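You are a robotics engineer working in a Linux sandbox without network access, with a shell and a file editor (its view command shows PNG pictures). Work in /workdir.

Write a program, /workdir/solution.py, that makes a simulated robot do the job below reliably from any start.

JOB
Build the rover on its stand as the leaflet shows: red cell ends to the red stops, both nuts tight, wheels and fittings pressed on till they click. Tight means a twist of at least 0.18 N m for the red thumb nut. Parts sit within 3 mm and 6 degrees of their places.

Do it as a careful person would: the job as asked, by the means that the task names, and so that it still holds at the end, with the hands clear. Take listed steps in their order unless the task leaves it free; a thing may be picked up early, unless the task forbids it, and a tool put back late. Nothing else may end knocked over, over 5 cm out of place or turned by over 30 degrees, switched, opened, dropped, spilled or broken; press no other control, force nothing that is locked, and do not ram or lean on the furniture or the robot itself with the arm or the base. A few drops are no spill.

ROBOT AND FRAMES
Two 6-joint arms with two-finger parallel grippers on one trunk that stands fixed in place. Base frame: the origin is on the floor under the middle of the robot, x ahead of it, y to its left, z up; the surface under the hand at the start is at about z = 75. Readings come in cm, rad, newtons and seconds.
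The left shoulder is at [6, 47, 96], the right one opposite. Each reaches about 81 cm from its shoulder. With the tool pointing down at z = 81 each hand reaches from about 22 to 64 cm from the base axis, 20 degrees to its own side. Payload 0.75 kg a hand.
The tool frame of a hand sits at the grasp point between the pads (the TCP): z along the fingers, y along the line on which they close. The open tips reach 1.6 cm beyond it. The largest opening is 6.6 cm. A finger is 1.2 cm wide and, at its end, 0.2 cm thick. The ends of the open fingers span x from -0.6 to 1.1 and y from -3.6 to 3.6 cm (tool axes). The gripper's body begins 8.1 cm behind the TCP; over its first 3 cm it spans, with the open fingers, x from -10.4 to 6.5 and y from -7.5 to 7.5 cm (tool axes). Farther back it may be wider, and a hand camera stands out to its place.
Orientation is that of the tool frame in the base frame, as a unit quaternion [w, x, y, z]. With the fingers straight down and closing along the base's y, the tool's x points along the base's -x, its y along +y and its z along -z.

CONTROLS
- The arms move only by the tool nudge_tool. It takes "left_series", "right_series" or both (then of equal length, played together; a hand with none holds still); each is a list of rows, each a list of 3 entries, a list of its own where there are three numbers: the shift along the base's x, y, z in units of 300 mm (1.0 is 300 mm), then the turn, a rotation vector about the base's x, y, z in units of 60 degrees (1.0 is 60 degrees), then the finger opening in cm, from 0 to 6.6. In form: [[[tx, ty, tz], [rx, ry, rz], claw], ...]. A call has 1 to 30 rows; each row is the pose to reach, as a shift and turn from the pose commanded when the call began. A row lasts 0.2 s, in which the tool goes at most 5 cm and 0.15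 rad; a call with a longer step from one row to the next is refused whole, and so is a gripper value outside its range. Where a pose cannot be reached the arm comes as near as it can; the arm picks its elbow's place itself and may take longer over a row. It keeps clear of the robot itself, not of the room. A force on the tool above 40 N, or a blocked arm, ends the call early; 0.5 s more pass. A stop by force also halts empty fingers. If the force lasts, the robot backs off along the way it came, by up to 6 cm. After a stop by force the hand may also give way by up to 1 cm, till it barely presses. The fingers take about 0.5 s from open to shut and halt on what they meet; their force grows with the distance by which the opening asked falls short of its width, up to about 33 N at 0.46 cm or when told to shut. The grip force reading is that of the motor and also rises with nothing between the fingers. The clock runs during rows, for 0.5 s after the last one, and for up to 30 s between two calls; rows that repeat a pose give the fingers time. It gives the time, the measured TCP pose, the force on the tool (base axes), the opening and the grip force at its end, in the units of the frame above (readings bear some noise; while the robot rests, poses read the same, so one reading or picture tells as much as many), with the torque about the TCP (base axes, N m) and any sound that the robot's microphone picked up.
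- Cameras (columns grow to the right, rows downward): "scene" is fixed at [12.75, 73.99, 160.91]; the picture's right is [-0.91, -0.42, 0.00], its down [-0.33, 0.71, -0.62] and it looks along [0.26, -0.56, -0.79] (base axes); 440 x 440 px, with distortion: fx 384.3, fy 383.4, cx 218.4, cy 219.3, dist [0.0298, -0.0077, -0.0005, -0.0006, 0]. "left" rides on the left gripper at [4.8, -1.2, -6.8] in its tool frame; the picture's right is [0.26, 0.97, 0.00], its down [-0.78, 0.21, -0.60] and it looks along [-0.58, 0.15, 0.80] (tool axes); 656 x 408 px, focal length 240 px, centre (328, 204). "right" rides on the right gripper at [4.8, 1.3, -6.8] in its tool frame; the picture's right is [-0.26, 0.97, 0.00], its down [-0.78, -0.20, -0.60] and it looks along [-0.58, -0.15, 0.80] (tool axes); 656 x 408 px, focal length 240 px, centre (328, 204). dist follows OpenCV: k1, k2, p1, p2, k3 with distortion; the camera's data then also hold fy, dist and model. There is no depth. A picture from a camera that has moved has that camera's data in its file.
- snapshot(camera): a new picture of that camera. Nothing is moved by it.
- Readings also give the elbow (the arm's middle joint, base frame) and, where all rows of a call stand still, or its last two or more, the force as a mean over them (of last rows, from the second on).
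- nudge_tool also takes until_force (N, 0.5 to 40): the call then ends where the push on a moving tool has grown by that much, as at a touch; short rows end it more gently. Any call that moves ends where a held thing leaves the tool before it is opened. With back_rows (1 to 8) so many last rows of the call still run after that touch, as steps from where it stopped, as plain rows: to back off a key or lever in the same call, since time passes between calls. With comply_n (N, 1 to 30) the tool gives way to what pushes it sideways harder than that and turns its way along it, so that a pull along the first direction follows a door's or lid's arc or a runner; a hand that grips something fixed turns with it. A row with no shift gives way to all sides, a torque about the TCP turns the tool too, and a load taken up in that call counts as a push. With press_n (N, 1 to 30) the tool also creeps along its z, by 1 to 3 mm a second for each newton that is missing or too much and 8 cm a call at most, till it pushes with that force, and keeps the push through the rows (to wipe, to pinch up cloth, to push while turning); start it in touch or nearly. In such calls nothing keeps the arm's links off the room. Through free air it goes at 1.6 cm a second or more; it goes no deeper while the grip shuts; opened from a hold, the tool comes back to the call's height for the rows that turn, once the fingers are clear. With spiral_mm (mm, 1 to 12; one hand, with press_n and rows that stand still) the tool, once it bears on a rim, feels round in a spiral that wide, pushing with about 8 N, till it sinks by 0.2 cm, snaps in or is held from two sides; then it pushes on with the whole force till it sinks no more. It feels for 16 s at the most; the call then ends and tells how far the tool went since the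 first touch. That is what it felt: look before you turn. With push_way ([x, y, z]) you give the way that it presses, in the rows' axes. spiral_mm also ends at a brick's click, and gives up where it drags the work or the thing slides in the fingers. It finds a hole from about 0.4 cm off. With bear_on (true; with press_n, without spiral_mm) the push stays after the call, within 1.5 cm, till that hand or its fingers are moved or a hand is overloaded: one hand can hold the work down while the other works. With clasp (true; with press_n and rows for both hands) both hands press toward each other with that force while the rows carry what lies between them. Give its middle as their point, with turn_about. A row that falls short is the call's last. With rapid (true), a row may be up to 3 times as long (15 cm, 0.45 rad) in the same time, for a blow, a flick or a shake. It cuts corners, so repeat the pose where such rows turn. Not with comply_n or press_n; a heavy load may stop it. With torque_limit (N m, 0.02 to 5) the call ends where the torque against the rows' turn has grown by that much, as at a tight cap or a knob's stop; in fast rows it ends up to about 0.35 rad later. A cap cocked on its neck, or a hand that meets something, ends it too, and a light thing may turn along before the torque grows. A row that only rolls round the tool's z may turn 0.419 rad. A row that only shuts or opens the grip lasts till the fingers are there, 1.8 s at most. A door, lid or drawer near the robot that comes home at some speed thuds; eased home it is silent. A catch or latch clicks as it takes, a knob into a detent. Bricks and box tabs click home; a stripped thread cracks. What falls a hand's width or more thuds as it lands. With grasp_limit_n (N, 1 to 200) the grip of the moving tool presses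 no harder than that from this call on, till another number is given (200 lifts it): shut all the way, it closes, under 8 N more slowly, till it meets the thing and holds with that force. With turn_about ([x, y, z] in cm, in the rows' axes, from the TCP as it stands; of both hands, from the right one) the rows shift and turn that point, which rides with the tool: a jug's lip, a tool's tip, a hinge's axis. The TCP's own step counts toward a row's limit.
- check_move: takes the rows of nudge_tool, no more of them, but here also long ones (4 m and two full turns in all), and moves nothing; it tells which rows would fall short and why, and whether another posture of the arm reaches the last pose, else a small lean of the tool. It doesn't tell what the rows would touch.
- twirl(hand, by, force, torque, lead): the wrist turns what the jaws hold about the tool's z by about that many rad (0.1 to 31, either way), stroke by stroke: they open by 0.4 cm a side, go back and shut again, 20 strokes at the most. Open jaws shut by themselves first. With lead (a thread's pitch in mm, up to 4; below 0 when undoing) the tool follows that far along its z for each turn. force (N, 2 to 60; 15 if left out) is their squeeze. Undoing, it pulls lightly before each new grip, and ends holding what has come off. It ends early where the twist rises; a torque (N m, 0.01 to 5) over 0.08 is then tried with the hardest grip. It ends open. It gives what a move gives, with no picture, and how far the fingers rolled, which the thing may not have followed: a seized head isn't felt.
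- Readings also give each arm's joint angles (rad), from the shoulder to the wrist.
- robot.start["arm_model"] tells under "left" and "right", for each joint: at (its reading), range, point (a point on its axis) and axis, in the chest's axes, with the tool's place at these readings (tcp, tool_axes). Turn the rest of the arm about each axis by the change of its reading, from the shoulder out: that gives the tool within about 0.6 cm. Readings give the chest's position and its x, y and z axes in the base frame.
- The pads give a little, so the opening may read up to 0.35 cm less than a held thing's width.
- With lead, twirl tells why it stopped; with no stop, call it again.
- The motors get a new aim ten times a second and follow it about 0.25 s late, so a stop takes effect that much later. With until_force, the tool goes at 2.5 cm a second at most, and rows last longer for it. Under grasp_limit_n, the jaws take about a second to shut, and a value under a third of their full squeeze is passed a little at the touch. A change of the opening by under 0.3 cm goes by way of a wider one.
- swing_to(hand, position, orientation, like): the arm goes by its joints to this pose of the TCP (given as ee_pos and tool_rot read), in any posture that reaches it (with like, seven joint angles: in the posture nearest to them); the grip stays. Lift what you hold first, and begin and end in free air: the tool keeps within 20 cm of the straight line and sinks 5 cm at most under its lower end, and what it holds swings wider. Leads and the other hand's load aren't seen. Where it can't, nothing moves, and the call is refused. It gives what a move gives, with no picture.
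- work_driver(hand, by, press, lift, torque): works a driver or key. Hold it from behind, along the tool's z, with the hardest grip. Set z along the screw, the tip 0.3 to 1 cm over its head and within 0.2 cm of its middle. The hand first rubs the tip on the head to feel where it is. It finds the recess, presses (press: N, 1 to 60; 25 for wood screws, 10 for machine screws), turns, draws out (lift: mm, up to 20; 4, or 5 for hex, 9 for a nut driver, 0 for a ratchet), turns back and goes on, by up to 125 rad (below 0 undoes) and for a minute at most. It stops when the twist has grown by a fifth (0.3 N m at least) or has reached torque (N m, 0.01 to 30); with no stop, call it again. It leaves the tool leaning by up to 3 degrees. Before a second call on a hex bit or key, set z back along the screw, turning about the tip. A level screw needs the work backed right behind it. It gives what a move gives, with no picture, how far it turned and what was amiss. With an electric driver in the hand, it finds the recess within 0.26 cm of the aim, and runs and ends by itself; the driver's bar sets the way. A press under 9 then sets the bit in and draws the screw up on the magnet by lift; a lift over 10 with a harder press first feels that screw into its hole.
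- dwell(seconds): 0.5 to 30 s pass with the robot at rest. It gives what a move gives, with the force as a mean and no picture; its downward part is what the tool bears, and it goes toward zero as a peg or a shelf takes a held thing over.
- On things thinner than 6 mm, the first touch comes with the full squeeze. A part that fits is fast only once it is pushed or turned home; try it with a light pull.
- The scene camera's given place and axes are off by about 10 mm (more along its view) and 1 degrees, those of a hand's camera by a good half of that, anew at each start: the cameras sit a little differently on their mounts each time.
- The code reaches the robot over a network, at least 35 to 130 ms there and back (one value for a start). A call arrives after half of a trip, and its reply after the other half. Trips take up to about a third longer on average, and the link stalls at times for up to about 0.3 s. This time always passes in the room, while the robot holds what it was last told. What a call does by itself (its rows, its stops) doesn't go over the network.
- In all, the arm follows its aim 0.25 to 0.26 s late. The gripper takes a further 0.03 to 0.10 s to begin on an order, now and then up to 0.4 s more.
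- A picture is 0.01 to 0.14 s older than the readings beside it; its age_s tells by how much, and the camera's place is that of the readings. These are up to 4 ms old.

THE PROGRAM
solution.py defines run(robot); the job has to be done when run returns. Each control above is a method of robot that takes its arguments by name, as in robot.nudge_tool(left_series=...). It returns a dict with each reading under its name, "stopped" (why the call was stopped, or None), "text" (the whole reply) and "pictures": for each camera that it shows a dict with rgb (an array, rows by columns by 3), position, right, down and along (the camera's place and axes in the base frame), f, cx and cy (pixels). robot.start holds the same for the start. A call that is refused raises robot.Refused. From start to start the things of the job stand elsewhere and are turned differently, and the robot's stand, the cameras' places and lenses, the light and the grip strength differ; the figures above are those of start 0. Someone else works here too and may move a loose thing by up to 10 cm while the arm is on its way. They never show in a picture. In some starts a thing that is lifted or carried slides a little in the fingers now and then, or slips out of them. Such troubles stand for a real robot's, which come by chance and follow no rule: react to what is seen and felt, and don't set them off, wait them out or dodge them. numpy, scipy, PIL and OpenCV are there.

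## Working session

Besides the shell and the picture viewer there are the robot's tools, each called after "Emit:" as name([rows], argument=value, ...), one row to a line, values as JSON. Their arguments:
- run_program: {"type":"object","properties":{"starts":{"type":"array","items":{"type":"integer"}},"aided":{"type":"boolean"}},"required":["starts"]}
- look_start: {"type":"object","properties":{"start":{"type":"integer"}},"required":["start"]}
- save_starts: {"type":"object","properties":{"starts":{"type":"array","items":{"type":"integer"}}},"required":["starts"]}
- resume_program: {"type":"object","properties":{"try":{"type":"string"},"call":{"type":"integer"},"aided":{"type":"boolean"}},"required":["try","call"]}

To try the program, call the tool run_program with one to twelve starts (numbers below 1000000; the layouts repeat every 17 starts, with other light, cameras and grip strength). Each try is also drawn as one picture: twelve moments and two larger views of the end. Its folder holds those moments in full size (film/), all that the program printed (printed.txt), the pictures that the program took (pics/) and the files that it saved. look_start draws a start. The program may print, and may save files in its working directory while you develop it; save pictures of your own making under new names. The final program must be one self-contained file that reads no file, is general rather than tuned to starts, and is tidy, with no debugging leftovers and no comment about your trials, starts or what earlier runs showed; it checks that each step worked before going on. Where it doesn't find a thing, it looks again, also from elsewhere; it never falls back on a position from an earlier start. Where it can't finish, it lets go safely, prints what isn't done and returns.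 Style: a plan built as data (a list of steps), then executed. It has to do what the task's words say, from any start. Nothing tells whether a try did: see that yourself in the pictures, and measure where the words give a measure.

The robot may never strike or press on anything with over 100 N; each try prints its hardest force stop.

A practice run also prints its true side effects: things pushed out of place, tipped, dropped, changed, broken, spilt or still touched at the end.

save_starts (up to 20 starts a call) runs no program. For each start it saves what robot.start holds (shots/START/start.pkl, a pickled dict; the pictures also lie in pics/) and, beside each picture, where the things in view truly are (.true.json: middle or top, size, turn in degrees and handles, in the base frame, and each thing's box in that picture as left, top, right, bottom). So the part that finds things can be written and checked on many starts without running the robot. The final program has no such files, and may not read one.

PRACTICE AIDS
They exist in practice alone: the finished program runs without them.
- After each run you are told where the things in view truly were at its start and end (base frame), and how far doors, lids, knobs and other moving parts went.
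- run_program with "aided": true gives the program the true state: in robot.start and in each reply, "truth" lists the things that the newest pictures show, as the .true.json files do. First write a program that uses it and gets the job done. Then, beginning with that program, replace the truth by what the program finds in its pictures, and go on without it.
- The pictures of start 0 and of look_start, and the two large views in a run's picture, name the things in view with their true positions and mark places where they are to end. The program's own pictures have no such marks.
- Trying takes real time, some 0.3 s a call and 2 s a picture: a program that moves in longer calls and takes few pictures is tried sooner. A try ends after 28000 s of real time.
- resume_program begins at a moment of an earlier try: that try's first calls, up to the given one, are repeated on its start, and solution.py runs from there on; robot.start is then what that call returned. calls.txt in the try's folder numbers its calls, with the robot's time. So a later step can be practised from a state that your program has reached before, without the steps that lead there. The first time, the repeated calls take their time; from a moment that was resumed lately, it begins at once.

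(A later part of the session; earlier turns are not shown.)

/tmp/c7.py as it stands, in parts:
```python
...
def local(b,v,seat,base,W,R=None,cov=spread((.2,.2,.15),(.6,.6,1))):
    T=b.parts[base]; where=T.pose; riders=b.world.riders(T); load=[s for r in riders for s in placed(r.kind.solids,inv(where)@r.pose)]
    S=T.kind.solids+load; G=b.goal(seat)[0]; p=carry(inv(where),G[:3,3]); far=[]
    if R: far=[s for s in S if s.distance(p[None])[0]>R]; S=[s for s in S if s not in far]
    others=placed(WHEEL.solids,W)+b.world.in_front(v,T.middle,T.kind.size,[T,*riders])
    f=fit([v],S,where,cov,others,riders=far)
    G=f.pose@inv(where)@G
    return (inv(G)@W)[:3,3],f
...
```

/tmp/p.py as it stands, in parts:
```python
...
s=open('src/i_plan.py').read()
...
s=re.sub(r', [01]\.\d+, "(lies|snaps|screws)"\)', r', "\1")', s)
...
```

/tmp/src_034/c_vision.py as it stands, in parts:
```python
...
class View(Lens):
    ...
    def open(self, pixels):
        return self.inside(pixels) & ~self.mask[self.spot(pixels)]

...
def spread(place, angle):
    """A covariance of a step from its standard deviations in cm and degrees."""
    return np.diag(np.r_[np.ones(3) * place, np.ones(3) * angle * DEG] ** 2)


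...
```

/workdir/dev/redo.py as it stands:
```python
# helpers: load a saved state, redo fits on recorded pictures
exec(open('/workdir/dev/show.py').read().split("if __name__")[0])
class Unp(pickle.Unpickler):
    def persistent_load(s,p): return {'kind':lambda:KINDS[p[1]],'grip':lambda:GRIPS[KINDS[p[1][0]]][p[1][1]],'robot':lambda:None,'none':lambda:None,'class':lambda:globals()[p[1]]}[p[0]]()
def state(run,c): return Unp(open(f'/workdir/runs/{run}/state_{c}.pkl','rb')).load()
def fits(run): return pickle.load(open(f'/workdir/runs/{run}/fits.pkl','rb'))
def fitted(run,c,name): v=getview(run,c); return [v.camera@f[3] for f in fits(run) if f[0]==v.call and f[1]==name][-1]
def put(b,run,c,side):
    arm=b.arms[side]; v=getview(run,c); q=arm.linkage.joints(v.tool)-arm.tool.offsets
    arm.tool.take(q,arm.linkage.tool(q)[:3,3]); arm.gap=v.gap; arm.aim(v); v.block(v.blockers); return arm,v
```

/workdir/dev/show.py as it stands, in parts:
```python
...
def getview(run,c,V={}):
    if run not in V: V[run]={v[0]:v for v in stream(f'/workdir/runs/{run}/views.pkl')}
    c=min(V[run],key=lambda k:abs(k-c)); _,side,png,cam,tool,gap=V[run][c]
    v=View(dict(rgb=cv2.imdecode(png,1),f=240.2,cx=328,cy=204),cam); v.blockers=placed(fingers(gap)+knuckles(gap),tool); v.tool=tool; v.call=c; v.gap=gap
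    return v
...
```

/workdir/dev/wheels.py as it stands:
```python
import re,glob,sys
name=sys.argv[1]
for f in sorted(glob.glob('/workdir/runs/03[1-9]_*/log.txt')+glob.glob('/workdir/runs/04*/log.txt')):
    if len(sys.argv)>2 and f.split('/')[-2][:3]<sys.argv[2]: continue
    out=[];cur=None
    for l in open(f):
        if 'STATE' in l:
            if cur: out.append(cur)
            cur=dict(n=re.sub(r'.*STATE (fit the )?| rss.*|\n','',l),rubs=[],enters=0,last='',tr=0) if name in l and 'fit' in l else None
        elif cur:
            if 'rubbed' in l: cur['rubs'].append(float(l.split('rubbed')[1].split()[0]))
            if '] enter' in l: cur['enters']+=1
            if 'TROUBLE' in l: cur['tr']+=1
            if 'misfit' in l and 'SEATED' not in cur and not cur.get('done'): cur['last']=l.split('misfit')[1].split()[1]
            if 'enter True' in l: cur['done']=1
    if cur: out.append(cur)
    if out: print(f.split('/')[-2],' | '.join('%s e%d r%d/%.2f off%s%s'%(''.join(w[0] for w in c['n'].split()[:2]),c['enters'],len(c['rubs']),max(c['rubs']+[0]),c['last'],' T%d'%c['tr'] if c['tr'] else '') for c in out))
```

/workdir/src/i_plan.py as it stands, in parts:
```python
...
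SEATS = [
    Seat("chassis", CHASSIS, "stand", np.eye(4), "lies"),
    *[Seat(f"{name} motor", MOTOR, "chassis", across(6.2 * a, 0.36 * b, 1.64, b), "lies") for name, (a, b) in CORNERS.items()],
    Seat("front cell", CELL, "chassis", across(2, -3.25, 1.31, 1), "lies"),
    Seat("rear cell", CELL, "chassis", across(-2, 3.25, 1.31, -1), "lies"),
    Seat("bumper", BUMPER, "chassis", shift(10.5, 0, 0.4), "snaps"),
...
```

```bash
cd /workdir; cat > /tmp/c8.py <<'E'
exec(open('/tmp/c7.py').read().split("if __name__")[0])
import sys
run,c0,name,a,z=sys.argv[1],int(sys.argv[2]),sys.argv[3],int(sys.argv[4]),int(sys.argv[5])
seat=next(s for s in SEATS if s.name==name)
b=state(run,c0)
F=[f for f in fits(run) if f[1]=='wheel' and a<=f[0]<=z]
mis={}
for l in open(f'/workdir/runs/{run}/log.txt'):
    if 'misfit' in l: mis[int(l[1:].split()[0])]=l.split('off seat')[1].strip()
for f in F:
    c=f[0]; v=getview(run,c); W=v.camera@f[3]
    r=[local(b,v,seat,'chassis',W,4,cov) for cov in (spread((.2,.2,.15),(.6,.6,1)),spread((.45,.45,.3),(.8,.8,2)))]
    print(c,mis.get(c,''),*['| %s s%.2f n%d'%(o,f.score,f.count) for o,f in r])
E
grep STATE runs/034_start60/log.txt | tail -8; grep STATE runs/034_start49/log.txt | tail -8;  grep STATE runs/034_start48/log.txt | tail -8
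```

```text
[747 1178s] STATE fit the sensor rss 203 MB
[777 1222s] STATE fit the board rss 203 MB
[803 1257s] STATE fit the antenna rss 203 MB
[845 1321s] STATE fit the scanner rss 203 MB
[875 1353s] STATE fit the front left wheel rss 203 MB
[926 1434s] STATE fit the front right wheel rss 203 MB
[986 1519s] STATE fit the rear left wheel rss 203 MB
[1058 1629s] STATE fit the rear right wheel rss 242 MB
[415 562s] STATE tighten the left nut rss 316 MB
[512 760s] STATE fit the right nut rss 316 MB
[538 795s] STATE tighten the right nut rss 316 MB
[642 1000s] STATE fit the sensor rss 316 MB
[676 1044s] STATE fit the board rss 316 MB
[700 1074s] STATE fit the antenna rss 316 MB
[730 1112s] STATE fit the scanner rss 316 MB
[763 1152s] STATE fit the front left wheel rss 316 MB
[559 817s] STATE fit the right nut rss 203 MB
[584 850s] STATE tighten the right nut rss 203 MB
[692 1060s] STATE fit the sensor rss 203 MB
[736 1133s] STATE fit the board rss 203 MB
[763 1165s] STATE fit the antenna rss 203 MB
[796 1207s] STATE fit the scanner rss 204 MB
[825 1239s] STATE fit the front left wheel rss 204 MB
[858 1282s] STATE fit the front right wheel rss 204 MB
```

```bash
cd /workdir; python /tmp/c8.py 034_start60 1058 "rear right wheel" 1070 1125 | cut -c1-200; echo; python /tmp/c8.py 034_start49 763 "front left wheel" 775 825| cut -c1-200; echo;  python /tmp/c8.py 034_start48 858 "front right wheel" 905 985| cut -c1-200
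```

```text
1071  | [ 2.04 -7.79 -6.27] s0.53 n206 | [ 2.04 -7.79 -6.27] s0.54 n206
1073  | [-2.66 -1.06  2.15] s0.47 n163 | [-2.68 -1.09  2.17] s0.40 n163
1075  | [-0.05  0.25  1.86] s0.58 n51 | [-0.02  0.25  1.86] s0.61 n56
1077  | [-0.17  0.24  1.46] s0.53 n93 | [-0.2   0.21  1.48] s0.53 n94
1081 [-0.23  0.15  1.27] [ 0.5 -0.3  0. ] | [-0.49  0.42  1.18] s0.44 n118 | [-0.57  0.31  1.19] s0.48 n119
1083 [-0.17  0.26  1.14] [0.8 0.3 0. ] | [-0.49  0.58  1.18] s0.48 n112 | [-0.47  0.59  1.18] s0.49 n112
1085 [-0.21  0.1   1.02] [-0.1  0.5  0. ] | [-0.72  0.42  1.17] s0.43 n128 | [-0.71  0.44  1.16] s0.44 n122
1087 [-0.22  0.16  1.  ] [-0.1  0.4 -0. ] | [-0.64  0.19  1.23] s0.30 n124 | [-0.71  0.51  1.16] s0.40 n124
1089 [-0.23  0.14  1.  ] [-0.1  0.5 -0. ] | [-0.76  0.5   1.15] s0.42 n123 | [-0.78  0.48  1.16] s0.42 n122
1091 [-0.53 -0.23  0.19] [-1.2  1.3  0. ] | [-0.99  0.17  0.46] s0.43 n196 | [-1.26  0.08  0.57] s0.44 n197
1105  | [-1.21  1.02  2.32] s0.54 n47 | [-1.19  1.27  2.25] s0.60 n46
1107  | [-0.47  0.2   2.13] s0.42 n59 | [-0.92  0.47  2.21] s0.59 n54
1111 [-0.21 -0.12  0.79] [ 0.  0. -0.] | [-0.91  0.17  1.35] s0.32 n120 | [-0.95  0.36  1.33] s0.45 n123
1113 [-0.33  0.04  0.37] [0.2 0.4 0. ] | [-1.14  0.42  1.01] s0.45 n149 | [-0.4  -0.2   0.92] s0.26 n144
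1120  | [-0.67  0.59  2.04] s0.55 n60 | [-1.27  0.25  2.35] s0.61 n62
1122  | [0.   0.16 2.  ] s0.37 n49 | [-0.51  0.55  2.07] s0.54 n52

782  | [-2.62  0.67  2.17] s0.51 n246 | [-2.62  0.67  2.17] s0.50 n244
784  | [0.27 0.5  1.86] s0.31 n410 | [0.27 0.5  1.87] s0.31 n408
786  | [-0.05  0.14  1.95] s0.35 n392 | [-0.03  0.15  1.94] s0.34 n394
789 [0.08 0.04 1.26] [ 0.1 -0.1  0. ] | [-0.01  0.18  1.43] s0.35 n372 | [0.   0.18 1.42] s0.36 n356
791 [0.01 0.12 1.09] [-0.1 -0.4  0. ] | [0.01 0.19 1.15] s0.36 n343 | [-0.06  0.23  1.24] s0.37 n349
793 [-0.05  0.12  1.07] [-0.5 -0.9  0. ] | [-0.07  0.22  1.19] s0.38 n340 | [-0.07  0.23  1.2 ] s0.39 n338
795 [0.04 0.12 1.03] [-0.2  0.3 -0. ] | [0.01 0.25 1.18] s0.36 n351 | [0.01 0.26 1.17] s0.37 n349
797 [0.14 0.1  0.98] [-0.5  0.3  0. ] | [0.07 0.33 1.25] s0.38 n354 | [0.09 0.31 1.22] s0.38 n356
799 [0.13 0.01 0.77] [-0.2  0.8 -0. ] | [0.07 0.36 1.22] s0.37 n342 | [0.06 0.35 1.24] s0.36 n339
801 [0.14 0.12 0.84] [-0.2 -0.3  0. ] | [0.17 0.33 1.14] s0.37 n348 | [0.09 0.44 1.26] s0.35 n348
803 [0.2 0.1 0.8] [-0.1  0.6 -0. ] | [0.12 0.44 1.2 ] s0.36 n346 | [0.08 0.46 1.26] s0.37 n346
805 [0.24 0.11 0.76] [-0.4  0.7  0. ] | [0.14 0.44 1.19] s0.36 n350 | [0.13 0.47 1.21] s0.38 n349
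807 [0.41 0.13 0.53] [-0.4  1.   0. ] | [0.26 0.64 1.24] s0.36 n347 | [0.24 0.66 1.28] s0.36 n349
809 [0.41 0.2  0.61] [-0.5 -0.7 -0. ] | [0.36 0.54 1.11] s0.36 n344 | [0.24 0.74 1.31] s0.36 n334
811 [0.45 0.2  0.56] [-0.5  0.6 -0. ] | [0.24 0.76 1.3 ] s0.35 n338 | [0.26 0.75 1.27] s0.36 n344
813 [ 0.93 -0.04 -0.16] [0.2 1.6 0. ] | [0.83 0.34 0.42] s0.34 n308 | [0.75 0.5  0.59] s0.35 n328
815  | [0.62 0.75 2.59] s0.35 n450 | [0.61 0.74 2.6 ] s0.36 n462
817  | [0.2  0.81 2.41] s0.36 n429 | [0.19 0.81 2.41] s0.37 n436
823 [ 0.18 -0.04  1.09] [-0.4  0.  -0. ] | [0.08 0.53 1.8 ] s0.35 n366 | [0.01 0.6  1.89] s0.37 n368
825 [ 0.17 -0.08  0.72] [-0.3 -0.1 -0. ] | [0.06 0.44 1.33] s0.40 n343 | [0.04 0.45 1.36] s0.39 n346

914 [0.41 0.04 1.22] [-0.4  0.1 -0. ] | [0.22 0.13 1.36] s0.38 n367 | [0.23 0.13 1.36] s0.39 n376
916 [ 0.33 -0.03  1.04] [ 0.1 -0.1 -0. ] | [ 0.19 -0.09  1.32] s0.40 n365 | [ 0.18 -0.09  1.34] s0.40 n364
918 [ 0.3  -0.05  1.05] [ 0.4 -0.5  0. ] | [ 0.18 -0.08  1.31] s0.42 n361 | [ 0.17 -0.09  1.31] s0.42 n361
920 [0.43 0.05 0.79] [ 0.1  0.7 -0. ] | [ 0.33 -0.18  1.27] s0.36 n373 | [ 0.31 -0.2   1.29] s0.37 n374
922 [0.42 0.04 0.79] [ 0.1 -0.4  0. ] | [ 0.32 -0.23  1.29] s0.36 n366 | [ 0.32 -0.23  1.29] s0.37 n360
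924 [ 0.47 -0.07  0.76] [ 0.7  0.9 -0. ] | [ 0.34 -0.34  1.28] s0.40 n368 | [ 0.35 -0.35  1.28] s0.39 n369
926 [ 0.55 -0.09  0.72] [ 0.6  0.7 -0. ] | [ 0.42 -0.38  1.28] s0.38 n365 | [ 0.41 -0.38  1.29] s0.37 n368
928 [ 1.36  0.25 -0.12] [0.4 2.3 0. ] | [ 1.14 -0.03  0.56] s0.37 n381 | [ 1.13 -0.03  0.56] s0.37 n381
930  | [1.06 0.14 2.37] s0.38 n415 | [1.05 0.13 2.36] s0.38 n419
932  | [ 0.38 -0.45  2.28] s0.39 n419 | [ 0.37 -0.45  2.29] s0.37 n423
938 [ 0.2  -0.08  1.16] [ 0.7  0.2 -0. ] | [ 0.08 -0.46  1.78] s0.39 n380 | [ 0.08 -0.48  1.78] s0.41 n372
940 [0.15 0.08 0.91] [ 0.7  0.4 -0. ] | [ 0.02 -0.26  1.49] s0.42 n371 | [ 0.05 -0.25  1.46] s0.43 n378
942 [ 0.09 -0.07  0.76] [ 0.7 -0.4 -0. ] | [ 0.02 -0.37  1.27] s0.37 n359 | [ 0.01 -0.37  1.28] s0.38 n361
944 [ 0.06 -0.09  0.79] [ 0.6 -0.6 -0. ] | [-0.01 -0.35  1.27] s0.38 n357 | [ 0.   -0.35  1.26] s0.38 n355
946 [ 0.19 -0.02  0.68] [0.7 1.  0. ] | [ 0.08 -0.36  1.27] s0.39 n367 | [ 0.08 -0.36  1.28] s0.39 n368
948 [ 0.28 -0.08  0.61] [0.8 1.  0. ] | [ 0.14 -0.46  1.28] s0.41 n364 | [ 0.13 -0.46  1.28] s0.40 n366
950 [0.39 0.09 0.3 ] [0.1 0.8 0. ] | [ 0.29 -0.49  1.27] s0.36 n389 | [ 0.28 -0.47  1.28] s0.35 n389
965  | [-0.27  0.01  1.61] s0.04 n376 | [-0.34 -1.35  3.5 ] s0.37 n408
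967  | [ 0.04 -0.03  1.32] s0.06 n373 | [-0.06 -1.3   3.33] s0.38 n415
975 [0.04 0.21 1.17] [ 0. -0.  0.] | [0.22 0.01 1.  ] s0.06 n356 | [ 0.07 -1.23  3.  ] s0.38 n420
977 [-0.08  0.08  0.85] [ 0.1 -0.1  0. ] | [-0.07 -0.08  0.85] s0.06 n350 | [-0.05 -1.34  2.67] s0.39 n383
979 [0.07 0.22 0.51] [ 0.1 -0.1 -0. ] | [-0.13  0.04  0.74] s0.05 n344 | [ 0.08 -1.16  2.35] s0.38 n393
981 [-0.    0.2   0.17] [ 0.1 -0.  -0. ] | [-0.3   0.04  0.47] s0.06 n305 | [ 0.04 -1.13  1.98] s0.41 n387
```

```bash
cd /workdir; python dev/wheels.py wheel 33 | cut -c1-220; python - <<'E'
import re
s=open('src/b_parts.py').read()
i=s.index('WHEEL'); print([l for l in s.splitlines() if 'WHEEL' in l or 'MOTOR' in l or 'wheel' in l.lower()])
E
```

```text
['def wheel_shape():', 'WHEEL = Kind("wheel", 4, wheel_shape(), "black", 0.67, [FRONT, OVER, (0.5, 0, -1)], True, 0.4, (0.3, 3))', 'MOTOR = Kind("motor", 4, motor_shape(), "metal", 0.66, [FRONT, UNDER], True, 0.4, (0.3, 3))', 'KIT = STAND, CHASSIS, DECK, WHEEL, CELL, MOTOR, BOARD, NUT, BUMPER, LIDAR, SENSOR, ANTENNA']
```

```bash
cd /workdir; cat src/b_parts.py | sed -n 1,145p
```

```text
# ---------------------------------------------------------------- the things on the table

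SIGNS = (1, -1)
LYING = rot_y(PI / 2)


def guide(xs, ys, zs, material, lead_x=0.0, lead_y=0.0):
    """A wall whose first x and y faces are bevelled at the top."""
    top = (xs[0] + np.sign(xs[1] - xs[0]) * lead_x, xs[1]), (ys[0] + np.sign(ys[1] - ys[0]) * lead_y, ys[1])
    return Solid([*itertools.product(xs, ys, (zs[0], zs[1] - 0.18)), *itertools.product(*top, zs[1:])], material)


def stand_shape():
    pins = [lathe([(0, 0.375), (0.6, 0.375), (0.9, 0.22)], "metal", 0, 2.2 * s) for s in SIGNS]
    return [slab((-7.5, 7.5), (-5, 5), (-2.7, -1.76), 0.15, "slate"),
            slab((-5.53, 5.53), (-4.21, 4.21), (-1.76, 0), 0.1, "wood"), *pins]


def chassis_shape():
    holes = [rod((0, 0.4), 0.43, "open", 0, 2.2 * s) for s in SIGNS]
    solids = [slab((-9.49, 11.4), (-5.8, 5.8), (0, 0.4), 1.0, "orange", holes)]
    for a in SIGNS:
        solids += [box((9.23 * a, 9.5 * a), (-4, 4), (0.4, 2.89), "orange"), rod((0.4, 2.95), 0.7, "orange", 0, 4.7 * a),
                   lathe([(2.95, 0.29), (3.81, 0.29), (4.0, 0.2)], "metal", 0, 4.7 * a),
                   lathe([(0.4, 0.3), (1.38, 0.3), (1.5, 0.21)], "orange", 10.5, 2.8 * a),
                   box((6.2 * a - 1.35, 6.2 * a + 1.35), (-0.2, 0.2), (0.4, 1.59), "orange")]
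        for b in SIGNS:
            solids.append(guide((2 * a - 1.23, 2 * a + 1.23), (3.35 * b, 3.69 * b), (0.4, 2.1),
                                "red" if a == b else "black", lead_y=0.12))
            for c in SIGNS:
                xs = (6.2 * a + 1.35 * c, 6.2 * a + 1.65 * c)
                solids += [guide(xs, (0.2 * b, b), (0.4, 2.1), "orange", 0.12),
                           guide(xs, (4.6 * b, 5.55 * b), (0.4, 2.1), "orange", 0.12),
                           guide((6.2 * a + 0.41 * c, xs[1]), (5.55 * b, 5.8 * b), (0.4, 2.11), "orange", 0.12, 0.12),
                           guide((2 * a + 0.98 * c, 2 * a + 1.23 * c), (2.41 * b, 3.35 * b), (0.4, 1.46), "black", 0.1)]
    return solids


def motor_shape():
    return [rod((0, 0.44), 1.2, "black"), rod((0.44, 3.04), 1.21, "metal"), rod((3.04, 5.13), 1.245, "steel"),
            rod((5.13, 5.39), 0.355, "steel"), rod((5.39, 6.72), 0.28, "metal")]


def cell_shape():
    return [rod((0, 5.45), 0.9, "teal"), rod((5.45, 6.39), 0.9, "red"), rod((6.39, 6.5), 0.42, "metal")]


def bumper_shape():
    holes = [rod((0, 1.37), 0.31, "open", 0, 2.8 * s) for s in SIGNS]
    lamps = [rod((0.79, 1.0), 0.42, "yellow").at(shift(0, 0.8 * s, 2.19) @ LYING) for s in SIGNS]
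    strip = lathe([(-4.88, 0.2), (-4.52, 0.45), (4.52, 0.45), (4.88, 0.2)], "black").at(shift(1, 0, 0.69) @ rot_x(PI / 2))
    return [slab((-0.78, 0.9), (-4.79, 4.79), (0, 1.37), 0.4, "white", holes),
            slab((-0.72, 0.79), (-1.59, 1.59), (1.37, 2.64), 0.15, "white"), strip, *lamps]


def deck_shape():
    holes = [rod((0, 0.3), 0.35, "open", 0, 4.7 * s) for s in SIGNS]
    headers = [box((-7.6, -3.22), (1.75 * s, 2.28 * s), (0.3, 1.14), "black") for s in SIGNS]
    return [slab((-9.5, 9.5), (-5.6, 5.6), (0.05, 0.3), 1.0, "blue", holes), *headers,
            rod((0.3, 2.81), 1.29, "blue", 2.4, 0, [rod((1.75, 2.81), 0.83, "blue", 2.4, 0)]),
            box((7.65, 8.8), (-1.08, 1.08), (0.3, 1.19), "slate"),
            rod((0.3, 1.5), 0.66, "yellow", -8.22, 4.5, [rod((0.3, 1.5), 0.4, "open", -8.22, 4.5)])]


def nut_shape():
    knob = [(0.6, 1.2), (0.7, 1.28), (1.5, 1.28), (1.6, 1.19)]
    return [lathe(knob, "red", holes=[rod((0.6, 1.6), 0.32, "red")]), rod((0, 0.6), 0.8, "red")]


def sensor_shape():
    eyes = [rod((-0.46, 0.74), 0.8, "metal").at(shift(0, 1.32 * s, 2.15) @ LYING) for s in SIGNS]
    return [box((-0.62, -0.46), (-2.25, 2.25), (1.1, 3.2), "blue"), box((-0.6, 0.55), (-0.9, 0.9), (0.72, 1.1), "black"),
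            box((-0.03, 0.03), (-0.71, 0.71), (0, 0.72), "yellow"), *eyes]


def board_shape():
    solids = [box((-3, 3), (-2.4, 2.4), (1.11, 1.27), "green"), box((-3, -1.6), (-0.62, 0.62), (1.27, 2.2), "metal"),
              box((-0.1, 1.28), (-0.69, 0.69), (1.27, 1.38), "black"), rod((1.27, 1.89), 0.3, "slate", 2.19, 0.82),
              box((2.03, 2.28), (-1.13, -0.43), (1.27, 1.56), "metal")]
    for s in SIGNS:
        solids += [box((-2.03, 2.03), (1.76 * s, 2.22 * s), (1.27, 1.84), "black"),
                   box((-2.03, 2.03), (1.87 * s, 2.13 * s), (0.7, 1.11), "black"),
                   box((-1.95, 1.95), (1.97 * s, 2.03 * s), (0, 0.7), "faint")]
    return solids


def antenna_shape():
    return [rod((0, 0.84), 0.29, "faint"), lathe([(0.84, 0.6), (3.45, 0.6), (3.85, 0.414)], "black"),
            lathe([(3.85, 0.414), (8.54, 0.317), (8.68, 0.13)], "black")]


def lidar_shape():
    return [rod((0, 0.95), 0.8, "white"), rod((0.95, 2.23), 2.38, "white"), rod((2.23, 3.0), 2.2, "slate"),
            lathe([(3.0, 2.38), (3.48, 2.38), (3.8, 2.14)], "white")]


def wheel_shape():
    return [rod((0, 1.2), 0.77, "yellow"), rod((1.2, 3.41), 2.22, "yellow"),
            lathe([(1.22, 2.65), (1.48, 2.94), (3.1, 2.94), (3.39, 2.65)], "black")]


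class Kind:
    """A sort of thing. Its key material draws the eye; downs are the sides it can lie on, the usual one first."""

    def __init__(self, name, count, solids, key, clarity, downs, is_round=False, raised=0.2, flatness=(0.5, 5)):
        self.name, self.count, self.solids, self.key, self.round = name, count, solids, CODE[key], is_round
        self.raised, self.flatness, self.clarity = raised, flatness, clarity
        corners = np.concatenate([solid.corners for solid in solids])
        self.low, self.high = corners.min(0), corners.max(0)
        self.middle, self.size = (self.low + self.high) / 2, norm(self.high - self.low) / 2
        self.hull = Solid(corners[ConvexHull(corners).vertices], "open")
        self.points, self.normals, self.materials = skin(solids, max(0.3, self.size / 28))
        self.sample = thinned(self.points + 50 * self.materials[:, None], self.size / 14)
        self.fine, self.coarse = (self.points[thinned(self.points, spacing)] for spacing in (0.4, 1.3))
        biggest = max(solids, key=lambda solid: solid.radius)
        self.pivot = {"chassis": np.zeros(3), "motor": np.array([0, 0, 2.6]), "cell": self.middle}.get(name, biggest.centre)
        self.rests = []
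        for down in downs:
            lying = pose(axes=turn_onto(unit(down), [0, 0, -1]))
            self.rests.append(shift(z=-carry(lying, corners)[:, 2].min()) @ lying)

    def twins(self, where):
        """The pose turned end for end, if that looks much the same."""
        if self.round and abs(where[2, 2]) > 0.9 or self.name == "stand":
            return []
        pivot = carry(where, self.pivot)
        return [pose(pivot) @ rot_z(PI) @ pose(-pivot) @ where]


UNDER, OVER, FRONT, BACK, FLANK = (0, 0, -1), (0, 0, 1), (1, 0, 0), (-1, 0, 0), (0, 1, 0)
STAND = Kind("stand", 1, stand_shape(), "wood", 0.69, [UNDER], raised=0, flatness=(0.05, 0.2))
CHASSIS = Kind("chassis", 1, chassis_shape(), "orange", 0.54, [UNDER, OVER], raised=0.4, flatness=(0.3, 1))
DECK = Kind("deck", 1, deck_shape(), "blue", 0.54, [UNDER, OVER], raised=0.9)
WHEEL = Kind("wheel", 4, wheel_shape(), "black", 0.67, [FRONT, OVER, (0.5, 0, -1)], True, 0.4, (0.3, 3))
CELL = Kind("cell", 2, cell_shape(), "teal", 0.5, [FRONT, UNDER], True, 0.4, (0.3, 3))
MOTOR = Kind("motor", 4, motor_shape(), "metal", 0.66, [FRONT, UNDER], True, 0.4, (0.3, 3))
BOARD = Kind("board", 1, board_shape(), "green", 0.54, [UNDER, OVER])
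NUT = Kind("nut", 2, nut_shape(), "red", 0.77, [UNDER, OVER, (1.5, 0, -1), FRONT], True)
BUMPER = Kind("bumper", 1, bumper_shape(), "black", 0.52, [UNDER, BACK, FRONT, OVER], raised=0.4)
LIDAR = Kind("lidar", 1, lidar_shape(), "white", 0.64, [UNDER, (0.6, 0, -1), OVER, FRONT], True)
SENSOR = Kind("sensor", 1, sensor_shape(), "blue", 0.46, [FRONT, BACK, UNDER, OVER, FLANK])
ANTENNA = Kind("antenna", 1, antenna_shape(), "black", 0.76, [UNDER, FRONT], True, 0.4)
KIT = STAND, CHASSIS, DECK, WHEEL, CELL, MOTOR, BOARD, NUT, BUMPER, LIDAR, SENSOR, ANTENNA
```

```bash
cd /workdir; cat dev/wheels.py; ls dev; python dev/wheels.py wheel 033 | cut -c1-220
```

```text
import re,glob,sys
name=sys.argv[1]
for f in sorted(glob.glob('/workdir/runs/03[1-9]_*/log.txt')+glob.glob('/workdir/runs/04*/log.txt')):
    if len(sys.argv)>2 and f.split('/')[-2][:3]<sys.argv[2]: continue
    out=[];cur=None
    for l in open(f):
        if 'STATE' in l:
            if cur: out.append(cur)
            cur=dict(n=re.sub(r'.*STATE (fit the )?| rss.*|\n','',l),rubs=[],enters=0,last='',tr=0) if name in l and 'fit' in l else None
        elif cur:
            if 'rubbed' in l: cur['rubs'].append(float(l.split('rubbed')[1].split()[0]))
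            if '] enter' in l: cur['enters']+=1
            if 'TROUBLE' in l: cur['tr']+=1
            if 'misfit' in l and 'SEATED' not in cur and not cur.get('done'): cur['last']=l.split('misfit')[1].split()[1]
            if 'enter True' in l: cur['done']=1
    if cur: out.append(cur)
    if out: print(f.split('/')[-2],' | '.join('%s e%d r%d/%.2f off%s%s'%(''.join(w[0] for w in c['n'].split()[:2]),c['enters'],len(c['rubs']),max(c['rubs']+[0]),c['last'],' T%d'%c['tr'] if c['tr'] else '') for c in out))
antenna.pkl
armerr.py
base0.py
board.pkl
build.py
bumper.pkl
cell.pkl
ch.py
chassis.pkl
cmds.py
crop.py
deck.pkl
dry.py
feas.py
feas2.py
fing.py
geo.py
hooks.py
lay.py
lg.sh
lidar.pkl
m2.py
m3.py
m4.py
m5.py
m_chassis.py
m_parts.py
m_small.py
mont.py
motor.pkl
movetest.py
nut.pkl
oracle_q.py
play.py
qbench.py
raw.py
redo.py
reh.py
rp.py
rstub.py
sensor.pkl
show.py
sim.py
stand.pkl
stub.py
sub.py
survey_test.py
sv
sv.py
t1.py
t2.py
t3.py
t4.py
t5.py
t6.py
tools.py
wheel.pkl
wheels.py
zoom.py
033_start42 fl e1 r0/0.00 off0.13 | fr e1 r0/0.00 off0.13 | rl e1 r0/0.00 off0.26 | rr e1 r0/0.00 off0.08
033_start44 fl e1 r1/0.11 off0.27 | fr e1 r0/0.00 off0.14 | rl e1 r0/0.00 off0.12 | rr e1 r0/0.00 off0.18
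033_start56 fl e1 r1/0.11 off0.02 | fr e1 r2/0.22 off0.22 | rl e1 r0/0.00 off0.24 | rr e1 r1/0.11 off0.23
033_start60 fl e1 r1/0.11 off0.11 | fr e0 r0/0.00 off T2
034_start45 fl e1 r0/0.00 off0.13 | fr e1 r0/0.00 off0.03 | rl e1 r0/0.00 off0.05 | rr e1 r0/0.00 off0.06
034_start48 fl e1 r2/0.22 off0.14 | fr e4 r7/0.33 off0.09 T6
034_start49 fl e24 r17/0.44 off0.19 T6
034_start50 fl e1 r1/0.11 off0.08 | fr e1 r0/0.00 off0.01 | rl e1 r1/0.11 off0.18 T1 | rr e1 r1/0.11 off0.27 T1
034_start60 fl e1 r1/0.11 off0.08 | fr e1 r1/0.11 off0.26 | rl e1 r1/0.11 off0.05 T2 | rr e23 r50/0.55 off0.16 T6
034_start63 fl e1 r6/0.66 off0.14 | fr e1 r1/0.11 off0.11 | rl e1 r1/0.11 off0.20 | rr e1 r0/0.00 off0.14
```

```bash
cd /workdir; grep -n "STATE\|TROUBLE" runs/034_start41/log.txt | cut -c1-150 | sed -n 8,60p; awk -F'[][ ]' '$2>=318 && $2<=376' runs/034_start41/log.txt | grep -v "see \(motor\|cell\)" | cut -c1-190
```

```text
191:[170 254s] STATE fit the front cell rss 200 MB
232:[200 293s] STATE fit the rear cell rss 200 MB
269:[240 340s] STATE make room round the chassis rss 200 MB
271:[240 340s] STATE fit the bumper rss 200 MB
418:[375 506s] TROUBLE fit the bumper the bumper doesn't go in insert < mount
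571:[505 655s] TROUBLE fit the bumper the bumper doesn't go in insert < mount
612:[547 714s] STATE fit the deck rss 200 MB
644:[578 750s] STATE fit the left nut rss 200 MB
672:[602 785s] STATE tighten the left nut rss 200 MB
783:[716 1004s] TROUBLE tighten the left nut the nut isn't seen on its stud screw
789:[729 1023s] TROUBLE regroup the rover isn't where it was sight_rover < regroup
794:[739 1036s] TROUBLE regroup the rover isn't where it was sight_rover < regroup
799:[749 1048s] TROUBLE regroup the rover isn't where it was sight_rover < regroup
807:[755 1061s] TROUBLE tighten the left nut the left arm stopped: stopped in row 7 (left hand): the held thing left the tool; the commanded pose is n
813:[767 1078s] TROUBLE regroup the rover isn't where it was sight_rover < regroup
818:[777 1091s] TROUBLE regroup the rover isn't where it was sight_rover < regroup
823:[787 1103s] TROUBLE regroup the rover isn't where it was sight_rover < regroup
841:[802 1132s] TROUBLE tighten the left nut the nut isn't seen on its stud screw
847:[815 1151s] TROUBLE regroup the rover isn't where it was sight_rover < regroup
852:[825 1163s] TROUBLE regroup the rover isn't where it was sight_rover < regroup
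857:[835 1175s] TROUBLE regroup the rover isn't where it was sight_rover < regroup
875:[851 1205s] TROUBLE tighten the left nut the nut isn't seen on its stud screw
[324 447s]   settled [-0.03  0.19 -0.03] [ 0.4  0.2 -0. ] F [ 1.1 -6.1  5.5]
[324 447s]   misfit 1.38 0.19 0.5 off seat [0.18 0.03 1.39] [ 0.2 -0.4  0. ]
[325 448s]   bore [ 0.03  0.26 -0.22] [0.5 0.2 0. ] F [ 0.5 -6.   6.3] gap 3.13
[326 448s]   see chassis None q0.02 sh0.25 n39 d [0. 0. 0.] [0. 0. 0.]
[326 448s]   see bumper True q0.94 sh0.72 n196 d [-0.01  0.01 -0.01] [-0.3 -0.1  0. ]
[326 448s]   misfit 1.11 0.18 0.9 off seat [0.16 0.01 1.11] [ 0.7 -0.6 -0.1]
[327 450s]   bore [ 0.04  0.32 -0.24] [0.6 0.4 0.2] F [-1.3 -4.1  4.4] gap 3.13
[328 450s]   see chassis None q0.03 sh0.25 n36 d [0. 0. 0.] [0. 0. 0.]
[328 450s]   see bumper True q0.95 sh0.72 n193 d [-0.01  0.    0.  ] [-0.1 -0.2  0. ]
[328 450s]   misfit 0.84 0.25 1.0 off seat [0.23 0.01 0.85] [ 0.7 -0.6 -0.3]
[329 451s]   bore [ 0.03  0.4  -0.25] [0.5 0.3 0.2] F [-2.8 -4.4  6.6] gap 3.1
[330 451s]   see chassis None q0.01 sh0.24 n38 d [0. 0. 0.] [0. 0. 0.]
[330 451s]   see bumper True q0.98 sh0.70 n190 d [-0.    0.01 -0.  ] [-0.2 -0.1 -0. ]
[330 451s]   misfit 0.59 0.31 1.0 off seat [ 0.3  -0.02  0.59] [ 0.7 -0.6 -0.4]
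[331 452s]   bore [ 0.02  0.42 -0.15] [0.5 0.4 0.5] F [-2.2 -5.8  3. ] gap 3.1
[332 452s]   see chassis None q0.03 sh0.24 n31 d [0. 0. 0.] [0. 0. 0.]
[332 452s]   see bumper True q0.96 sh0.64 n188 d [-0.  0.  0.] [-0.1 -0.2  0.2]
[332 452s]   misfit 0.25 0.37 1.0 off seat [ 0.35 -0.01  0.25] [ 0.6 -0.6 -0.6]
[333 454s]   bore [ 0.01  0.44 -0.28] [0.4 0.3 0.3] F [-0.8 -2.7  7.3] gap 3.1
[334 455s]   bore [-0.01  0.43 -0.36] [0.5 0.4 0.2] F [ 0.1 -6.4 10.6] gap 3.1
[335 456s]   bore [-0.03  0.41 -0.41] [0.5 0.4 0.3] F [-0.5 -3.6 14. ] gap 3.15
[336 458s]   bore [-0.03  0.4  -0.52] [0.5 0.4 0.3] F [-0.8 -3.8 15.3] gap 3.15
[337 459s]   bore [-0.04  0.38 -0.62] [ 0.4  0.4 -0. ] F [-0.5 -4.8 17.7] gap 3.15
[338 460s]   bore [-0.05  0.4  -0.73] [0.6 0.3 0.1] F [-0.8 -3.3 19. ] gap 3.15
[339 462s]   bore [-0.08  0.38 -0.84] [0.5 0.5 0. ] F [-1.2 -2.8 22.8] gap 3.15
[340 464s]   bore [-0.09  0.38 -0.97] [0.6 0.5 0. ] F [-2.5 -2.  21.4] gap 3.15
[341 465s]   bore [-0.11  0.39 -1.08] [0.6 0.5 0. ] F [-2.3 -1.7 25.3] gap 3.15
[342 467s]   bore [-0.13  0.39 -1.2 ] [ 0.7  0.6 -0.1] F [-2.8 -1.9 26.4] gap 3.16
[343 469s]   bore [-0.15  0.4  -1.31] [0.8 0.7 0.1] F [-4.1 -0.1 26.6] gap 3.16
[344 471s]   bore [-0.2   0.39 -1.42] [ 0.8  0.7 -0.1] F [-3.5  0.  31. ] gap 3.16
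[345 473s]   bore [-0.25  0.39 -1.56] [ 0.8  0.7 -0.1] F [-4.2 -0.3 32.6] gap 3.16
[345 473s] press_home False
[345 473s] enter False
[345 473s]   misfit 0.02 0.50 1.1 off seat [0.38 0.27 0.02] [ 0.8 -0.8  0.1]
[347 474s]   see chassis None q0.03 sh0.26 n59 d [0. 0. 0.] [0. 0. 0.]
[347 474s]   see bumper True q1.00 sh0.67 n187 d [-0.06 -0.   -0.02] [ 0.1 -1.5  0.1]
[349 475s]   see chassis None q0.03 sh0.26 n68 d [0. 0. 0.] [0. 0. 0.]
[349 475s]   see bumper True q0.88 sh0.68 n190 d [-0.03  0.    0.  ] [ 0.  -0.8 -0. ]
[354 481s]   settled [ 0.    0.05 -0.04] [0.1 0.1 0.1] F [ 0.6 -5.3  4.2]
[354 481s]   misfit 1.39 0.05 0.1 off seat [ 0.04 -0.    1.4 ] [ 0.1 -0.1 -0.1]
[355 482s]   bore [ 0.02  0.17 -0.15] [0.3 0.2 0.1] F [ 1.  -5.4  5.8] gap 3.12
[356 482s]   see chassis None q0.02 sh0.25 n58 d [0. 0. 0.] [0. 0. 0.]
[356 482s]   see bumper True q0.91 sh0.67 n191 d [-0.02  0.    0.01] [-0.3 -0.4  0. ]
[356 482s]   misfit 1.02 0.09 0.9 off seat [ 0.08 -0.01  1.02] [ 0.6 -0.6 -0.3]
[357 483s]   bore [ 0.01  0.26 -0.19] [0.3 0.2 0.2] F [-1.4 -3.8  4.7] gap 3.12
[358 483s]   see chassis None q0.05 sh0.25 n61 d [0. 0. 0.] [0. 0. 0.]
[358 483s]   see bumper True q0.90 sh0.67 n187 d [-0.01  0.01  0.  ] [-0.2 -0.2  0. ]
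[358 483s]   misfit 0.71 0.19 0.8 off seat [0.17 0.   0.71] [ 0.5 -0.5 -0.3]
[359 485s]   bore [-0.03  0.34 -0.14] [0.6 0.4 0.3] F [-2.4 -4.6  3.8] gap 3.12
[360 485s]   see chassis None q0.02 sh0.25 n49 d [0. 0. 0.] [0. 0. 0.]
[360 485s]   see bumper True q0.90 sh0.63 n184 d [-0.  0.  0.] [-0.1  0.  -0. ]
[360 485s]   misfit 0.34 0.25 0.8 off seat [ 0.24 -0.    0.35] [ 0.5 -0.5 -0.3]
[361 486s]   bore [-0.04  0.36 -0.29] [0.5 0.3 0.2] F [-1.7 -2.9  6.1] gap 3.12
[362 487s]   bore [-0.06  0.36 -0.36] [0.5 0.4 0.3] F [ 0.3 -4.  14.1] gap 3.12
[363 488s]   bore [-0.06  0.35 -0.46] [0.6 0.5 0.1] F [-0.3 -4.5 15.5] gap 3.12
[364 490s]   bore [-0.07  0.34 -0.57] [0.7 0.4 0.1] F [-0.7 -4.4 12.6] gap 3.12
[365 491s]   bore [-0.08  0.33 -0.67] [ 0.6  0.4 -0.2] F [-2.  -2.9 17.7] gap 3.12
[366 493s]   bore [-0.09  0.34 -0.78] [0.7 0.4 0.2] F [-1.5 -3.  16.8] gap 3.12
[367 494s]   bore [-0.1   0.33 -0.9 ] [ 0.7  0.5 -0. ] F [-1.7 -1.5 18.4] gap 3.12
[368 496s]   bore [-0.12  0.32 -0.97] [ 0.7  0.5 -0.1] F [-1.6 -2.1 21.4] gap 3.12
[369 498s]   bore [-0.14  0.32 -1.07] [ 0.9  0.6 -0.1] F [-2.6 -1.8 23.5] gap 3.12
[370 499s]   bore [-0.16  0.32 -1.19] [ 0.8  0.7 -0. ] F [-2.5 -0.2 25.1] gap 3.12
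[371 501s]   bore [-0.19  0.34 -1.32] [ 0.9  0.7 -0.1] F [-3.   0.  26.9] gap 3.12
[372 503s]   bore [-0.23  0.35 -1.42] [ 1.   0.8 -0.2] F [-2.2 -0.4 29.3] gap 3.12
[373 505s]   bore [-0.27  0.34 -1.57] [ 1.1  0.9 -0.2] F [-4.3  1.3 29.9] gap 3.12
[373 505s] press_home False
[373 505s] enter False
[373 505s]   misfit 0.04 0.47 1.5 off seat [0.33 0.29 0.04] [ 1.  -1.1  0.2]
[375 506s]   see chassis None q0.05 sh0.25 n83 d [0. 0. 0.] [0. 0. 0.]
[375 506s]   see bumper True q0.89 sh0.68 n188 d [-0.04 -0.01  0.  ] [ 0.3 -1.3  0.2]
[375 506s] TROUBLE fit the bumper the bumper doesn't go in insert < mount
```

```bash
cd /workdir; awk -F'[][ ]' '$2>=236 && $2<=305' runs/034_start41/log.txt | grep -v "see \(motor\|cell\)" | cut -c1-170 | head -90
```

```text
[236 336s]   see chassis True q1.03 sh0.53 n448 d [-0.    0.   -0.01] [ 0. -0. -0.]
[236 336s]   misfit -0.01 0.05 0.4 off seat [ 0.03  0.03 -0.01] [ 0.3 -0.  -0.1]
[236 336s] enter True
[238 338s]   jaws left (2.8,) gap 2.83
[240 340s]   see chassis True q1.17 sh0.79 n684 d [-0.    0.04 -0.01] [-0.   0.  -0.1]
[240 340s]   misfit 0.03 0.03 0.4 off seat [0.03 0.01 0.03] [ 0.4  0.  -0.1]
[240 340s] SEATED rear cell True off seat [0.03 0.01 0.03] [ 0.4  0.  -0.1]
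[240 340s] STATE make room round the chassis rss 200 MB
[240 340s]   rehearse 
[240 340s] STATE fit the bumper rss 200 MB
[240 340s] route bumper [35.39 58.32 76.71] left grip 0 lean 0 relay None
[242 351s]   see bumper True q1.01 sh1.00 n182 d [ 0.05  0.02 -0.02] [ 0.1 -0.   0.1]
[244 353s]   see bumper True q0.91 sh1.00 n216 d [-0.03 -0.    0.04] [ 0.1 -1.5  0.1]
[245 354s]   settled [-0.01  0.06  0.11] [ 0.2 -0.1  0.1] F [-0.2  0.4  1.4]
[246 356s]   settled [-0.04  0.08 -0.02] [ 0.1 -0.3  0.3] F [ 1.7 -0.1  0.8]
[247 357s]   jaws left (0,) gap 3.12
[251 366s]   see chassis True q1.21 sh0.30 n78 d [ 0.01 -0.01 -0.01] [-0.1  0.  -0.3]
[251 366s]   see bumper True q1.08 sh0.88 n250 d [-0.03 -0.04 -0.01] [0.4 1.7 0.1]
[253 368s]   see chassis True q1.02 sh0.25 n37 d [-0.07 -0.02 -0.04] [ 0.1  0.5 -0.2]
[253 368s]   see bumper True q0.97 sh0.84 n204 d [ 0.03 -0.    0.  ] [ 0.1  0.8 -0. ]
[255 369s]   see chassis True q0.52 sh0.24 n23 d [-0.01  0.    0.01] [-0.  0.  0.]
[255 369s]   see bumper True q0.84 sh0.84 n208 d [0.03 0.   0.  ] [ 0.1  0.8 -0. ]
[267 381s]   settled [-0.04 -0.18  0.06] [-0.3  0.1  0.4] F [0.4 0.2 4.4]
[267 381s]   misfit 1.29 0.19 0.5 off seat [-0.18  0.03  1.29] [ 0.1  0.3 -0.4]
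[268 383s]   bore [ 0.11 -0.05  0.26] [-0.1 -0.3 -0.2] F [ 1.5 -1.3  6.7] gap 3.12
[269 383s]   see chassis None q0.02 sh0.26 n27 d [0. 0. 0.] [0. 0. 0.]
[269 383s]   see bumper True q0.93 sh0.42 n127 d [-0.02 -0.   -0.  ] [ 0.1 -0.1 -0. ]
[269 383s]   misfit 0.51 0.18 0.3 off seat [-0.16 -0.08  0.51] [-0.3  0.1  0.1]
[270 384s]   bore [-0.02  0.07 -0.19] [-0.2  0.   0. ] F [-2.2  0.1 12.4] gap 3.12
[271 384s]   see chassis None q0.02 sh0.25 n31 d [0. 0. 0.] [0. 0. 0.]
[271 384s]   see bumper True q0.86 sh0.40 n120 d [-0.03 -0.01 -0.01] [ 0.3 -0.5  0.3]
[271 384s]   misfit 0.23 0.04 0.5 off seat [-0.05  0.    0.23] [-0.1 -0.3 -0.3]
[272 385s]   bore [-0.05  0.05 -0.27] [0.1 0.  0.3] F [-3.2  2.  14.1] gap 3.12
[273 387s]   bore [-0.1  0.  -0.3] [ 0.1  0.1 -0.1] F [-1.1  1.5 16.8] gap 3.12
[274 388s]   bore [-0.12  0.01 -0.42] [ 0.2  0.2 -0.1] F [-1.1  2.3 19.5] gap 3.12
[275 389s]   bore [-0.14  0.01 -0.53] [0.1 0.3 0. ] F [-2.   1.2 20.3] gap 3.12
[276 390s]   bore [-0.15  0.02 -0.65] [0.1 0.3 0. ] F [-3.5  2.8 22.2] gap 3.12
[277 392s]   bore [-0.2   0.04 -0.78] [0.1 0.3 0.1] F [-3.4  2.7 23.8] gap 3.12
[278 393s]   bore [-0.24  0.09 -0.89] [0.1 0.3 0. ] F [-2.9  5.  26.8] gap 3.12
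[279 395s]   bore [-0.38  0.27 -0.96] [ 0.8  1.  -0.1] F [-2.3  2.8 27.6] gap 3.12
[280 397s]   bore [-0.41  0.28 -1.07] [0.9 1.1 0. ] F [-3.2  2.7 26.9] gap 3.12
[281 398s]   bore [-0.45  0.27 -1.17] [0.9 1.1 0. ] F [-4.1  2.9 28.2] gap 3.12
[282 400s]   bore [-0.48  0.3  -1.19] [0.9 1.  0.1] F [-2.7  4.6 29. ] gap 3.13
[283 402s]   bore [-0.48  0.31 -1.26] [ 1.1  1.1 -0. ] F [-3.8  4.5 28.2] gap 3.13
[284 404s]   bore [-0.51  0.31 -1.37] [1.  1.3 0. ] F [-4.   3.3 29.2] gap 3.13
[284 404s] press_home False
[284 404s] enter False
[284 404s]   misfit -0.17 0.65 1.7 off seat [ 0.3   0.54 -0.17] [ 1.3 -1.   0. ]
[286 405s]   see chassis None q0.01 sh0.25 n27 d [0. 0. 0.] [0. 0. 0.]
[286 405s]   see bumper True q0.91 sh0.57 n192 d [-0.09 -0.04 -0.18] [ 1.2 -2.7 -0.2]
[288 407s]   see chassis None q0.03 sh0.25 n33 d [0. 0. 0.] [0. 0. 0.]
[288 407s]   see bumper True q0.91 sh0.60 n197 d [-0.01 -0.01 -0.06] [ 0.1 -0.6 -0.2]
[289 408s]   settled [-0.02 -0.06 -0.05] [ 0.2 -0.3 -0.1] F [-1.8  2.1  3.3]
[289 408s]   misfit 1.40 0.06 0.3 off seat [-0.06  0.02  1.4 ] [-0.3 -0.2  0.1]
[290 409s]   bore [-0.03  0.14 -0.03] [ 0.3  0.1 -0.1] F [-0.3 -1.7  3.5] gap 3.13
[291 409s]   see chassis None q0.04 sh0.25 n31 d [0. 0. 0.] [0. 0. 0.]
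[291 409s]   see bumper True q0.93 sh0.57 n191 d [ 0.01 -0.   -0.02] [-0.1  0.1  0. ]
[291 409s]   misfit 0.97 0.04 0.3 off seat [0.02 0.02 0.97] [ 0.2 -0.2  0.1]
[292 410s]   bore [-0.04  0.29 -0.04] [0.3 0.  0. ] F [ 0.2 -1.9  3.2] gap 3.13
[293 410s]   see chassis None q0.05 sh0.24 n25 d [0. 0. 0.] [0. 0. 0.]
[293 410s]   see bumper True q0.95 sh0.52 n128 d [-0.03 -0.   -0.01] [ 0.1 -0.3  0.1]
[293 410s]   misfit 0.54 0.17 0.6 off seat [0.15 0.05 0.54] [ 0.2 -0.5 -0.2]
[294 412s]   bore [-0.05  0.34 -0.16] [ 0.4  0.4 -0.2] F [ 0.6 -1.1  8.6] gap 3.13
[295 412s]   see chassis None q0.04 sh0.24 n30 d [0. 0. 0.] [0. 0. 0.]
[295 412s]   see bumper True q0.93 sh0.46 n117 d [-0.02 -0.   -0.  ] [-0.  -0.2  0.1]
[295 412s]   misfit 0.20 0.26 0.8 off seat [0.24 0.06 0.2 ] [ 0.6 -0.5 -0. ]
[296 413s]   bore [-0.07  0.35 -0.29] [ 0.2  0.1 -0. ] F [-1.7 -0.1  7.5] gap 3.13
[297 414s]   bore [-0.1   0.35 -0.35] [0.4 0.3 0.1] F [ 0.1 -2.  12.4] gap 3.14
[298 416s]   bore [-0.12  0.33 -0.43] [0.5 0.4 0. ] F [ 0.1 -1.6 14.2] gap 3.14
[299 417s]   bore [-0.15  0.32 -0.5 ] [ 0.7  0.5 -0.2] F [-1.9 -0.9 14.9] gap 3.14
[300 418s]   bore [-0.17  0.3  -0.6 ] [ 0.6  0.5 -0.1] F [-2.7  1.  15.9] gap 3.14
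[301 420s]   bore [-0.19  0.3  -0.71] [ 0.8  0.8 -0.1] F [-1.2  0.1 17.5] gap 3.13
[302 421s]   bore [-0.23  0.3  -0.82] [ 0.8  0.8 -0.1] F [-3.1  0.4 20.4] gap 3.13
[303 423s]   bore [-0.26  0.32 -0.94] [ 0.8  0.8 -0.1] F [-3.7  0.6 21.9] gap 3.13
[304 424s]   bore [-0.28  0.33 -1.06] [0.9 0.9 0. ] F [-2.1  2.6 21.6] gap 3.13
[305 426s]   bore [-0.29  0.33 -1.17] [0.9 1.  0. ] F [-3.3  1.7 24.8] gap 3.13
```

```bash
cd /workdir; python dev/show.py 034_start41 253 255 269 271 286 375; sed -n 1,40p dev/show.py
```

```text
# show.py run call [call...] : the pictures of those calls with the fits made in them
exec(open('/workdir/dev/tools.py').read())
def stream(p):
    with open(p,'rb') as f:
        while True:
            try: yield pickle.load(f)
            except EOFError: return
def getview(run,c,V={}):
    if run not in V: V[run]={v[0]:v for v in stream(f'/workdir/runs/{run}/views.pkl')}
    c=min(V[run],key=lambda k:abs(k-c)); _,side,png,cam,tool,gap=V[run][c]
    v=View(dict(rgb=cv2.imdecode(png,1),f=240.2,cx=328,cy=204),cam); v.blockers=placed(fingers(gap)+knuckles(gap),tool); v.tool=tool; v.call=c; v.gap=gap
    return v
KINDS={k.name:k for k in list(globals().values()) if isinstance(k,Kind)}
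if __name__=='__main__':
    run=sys.argv[1]; F=pickle.load(open(f'/workdir/runs/{run}/fits.pkl','rb')); ims=[]
    for a in sys.argv[2:]:
        raw=a[-1]=='.'; a=a.strip('.'); c,_,only=a.partition(':'); v=getview(run,int(c))
        last={f[1]+str(np.round(f[3][:3,3]/2)):f for f in F if f[0]==v.call}
        S=[s for f in last.values() if only in f[1] for s in placed(KINDS[f[1]].solids,v.camera@f[3])]
        O=[s for f in last.values() if only not in f[1] for s in placed(KINDS[f[1]].solids,v.camera@f[3])]
        ims.append(draw(v,S or [box((0,1),(0,1),(0,1),'red')],O,scale=520 if only else 0.8,crop=None if only else [0,0,656,408],text=str(v.call),raw=raw))
    montage(ims,2 if len(ims)<5 else 3)
```

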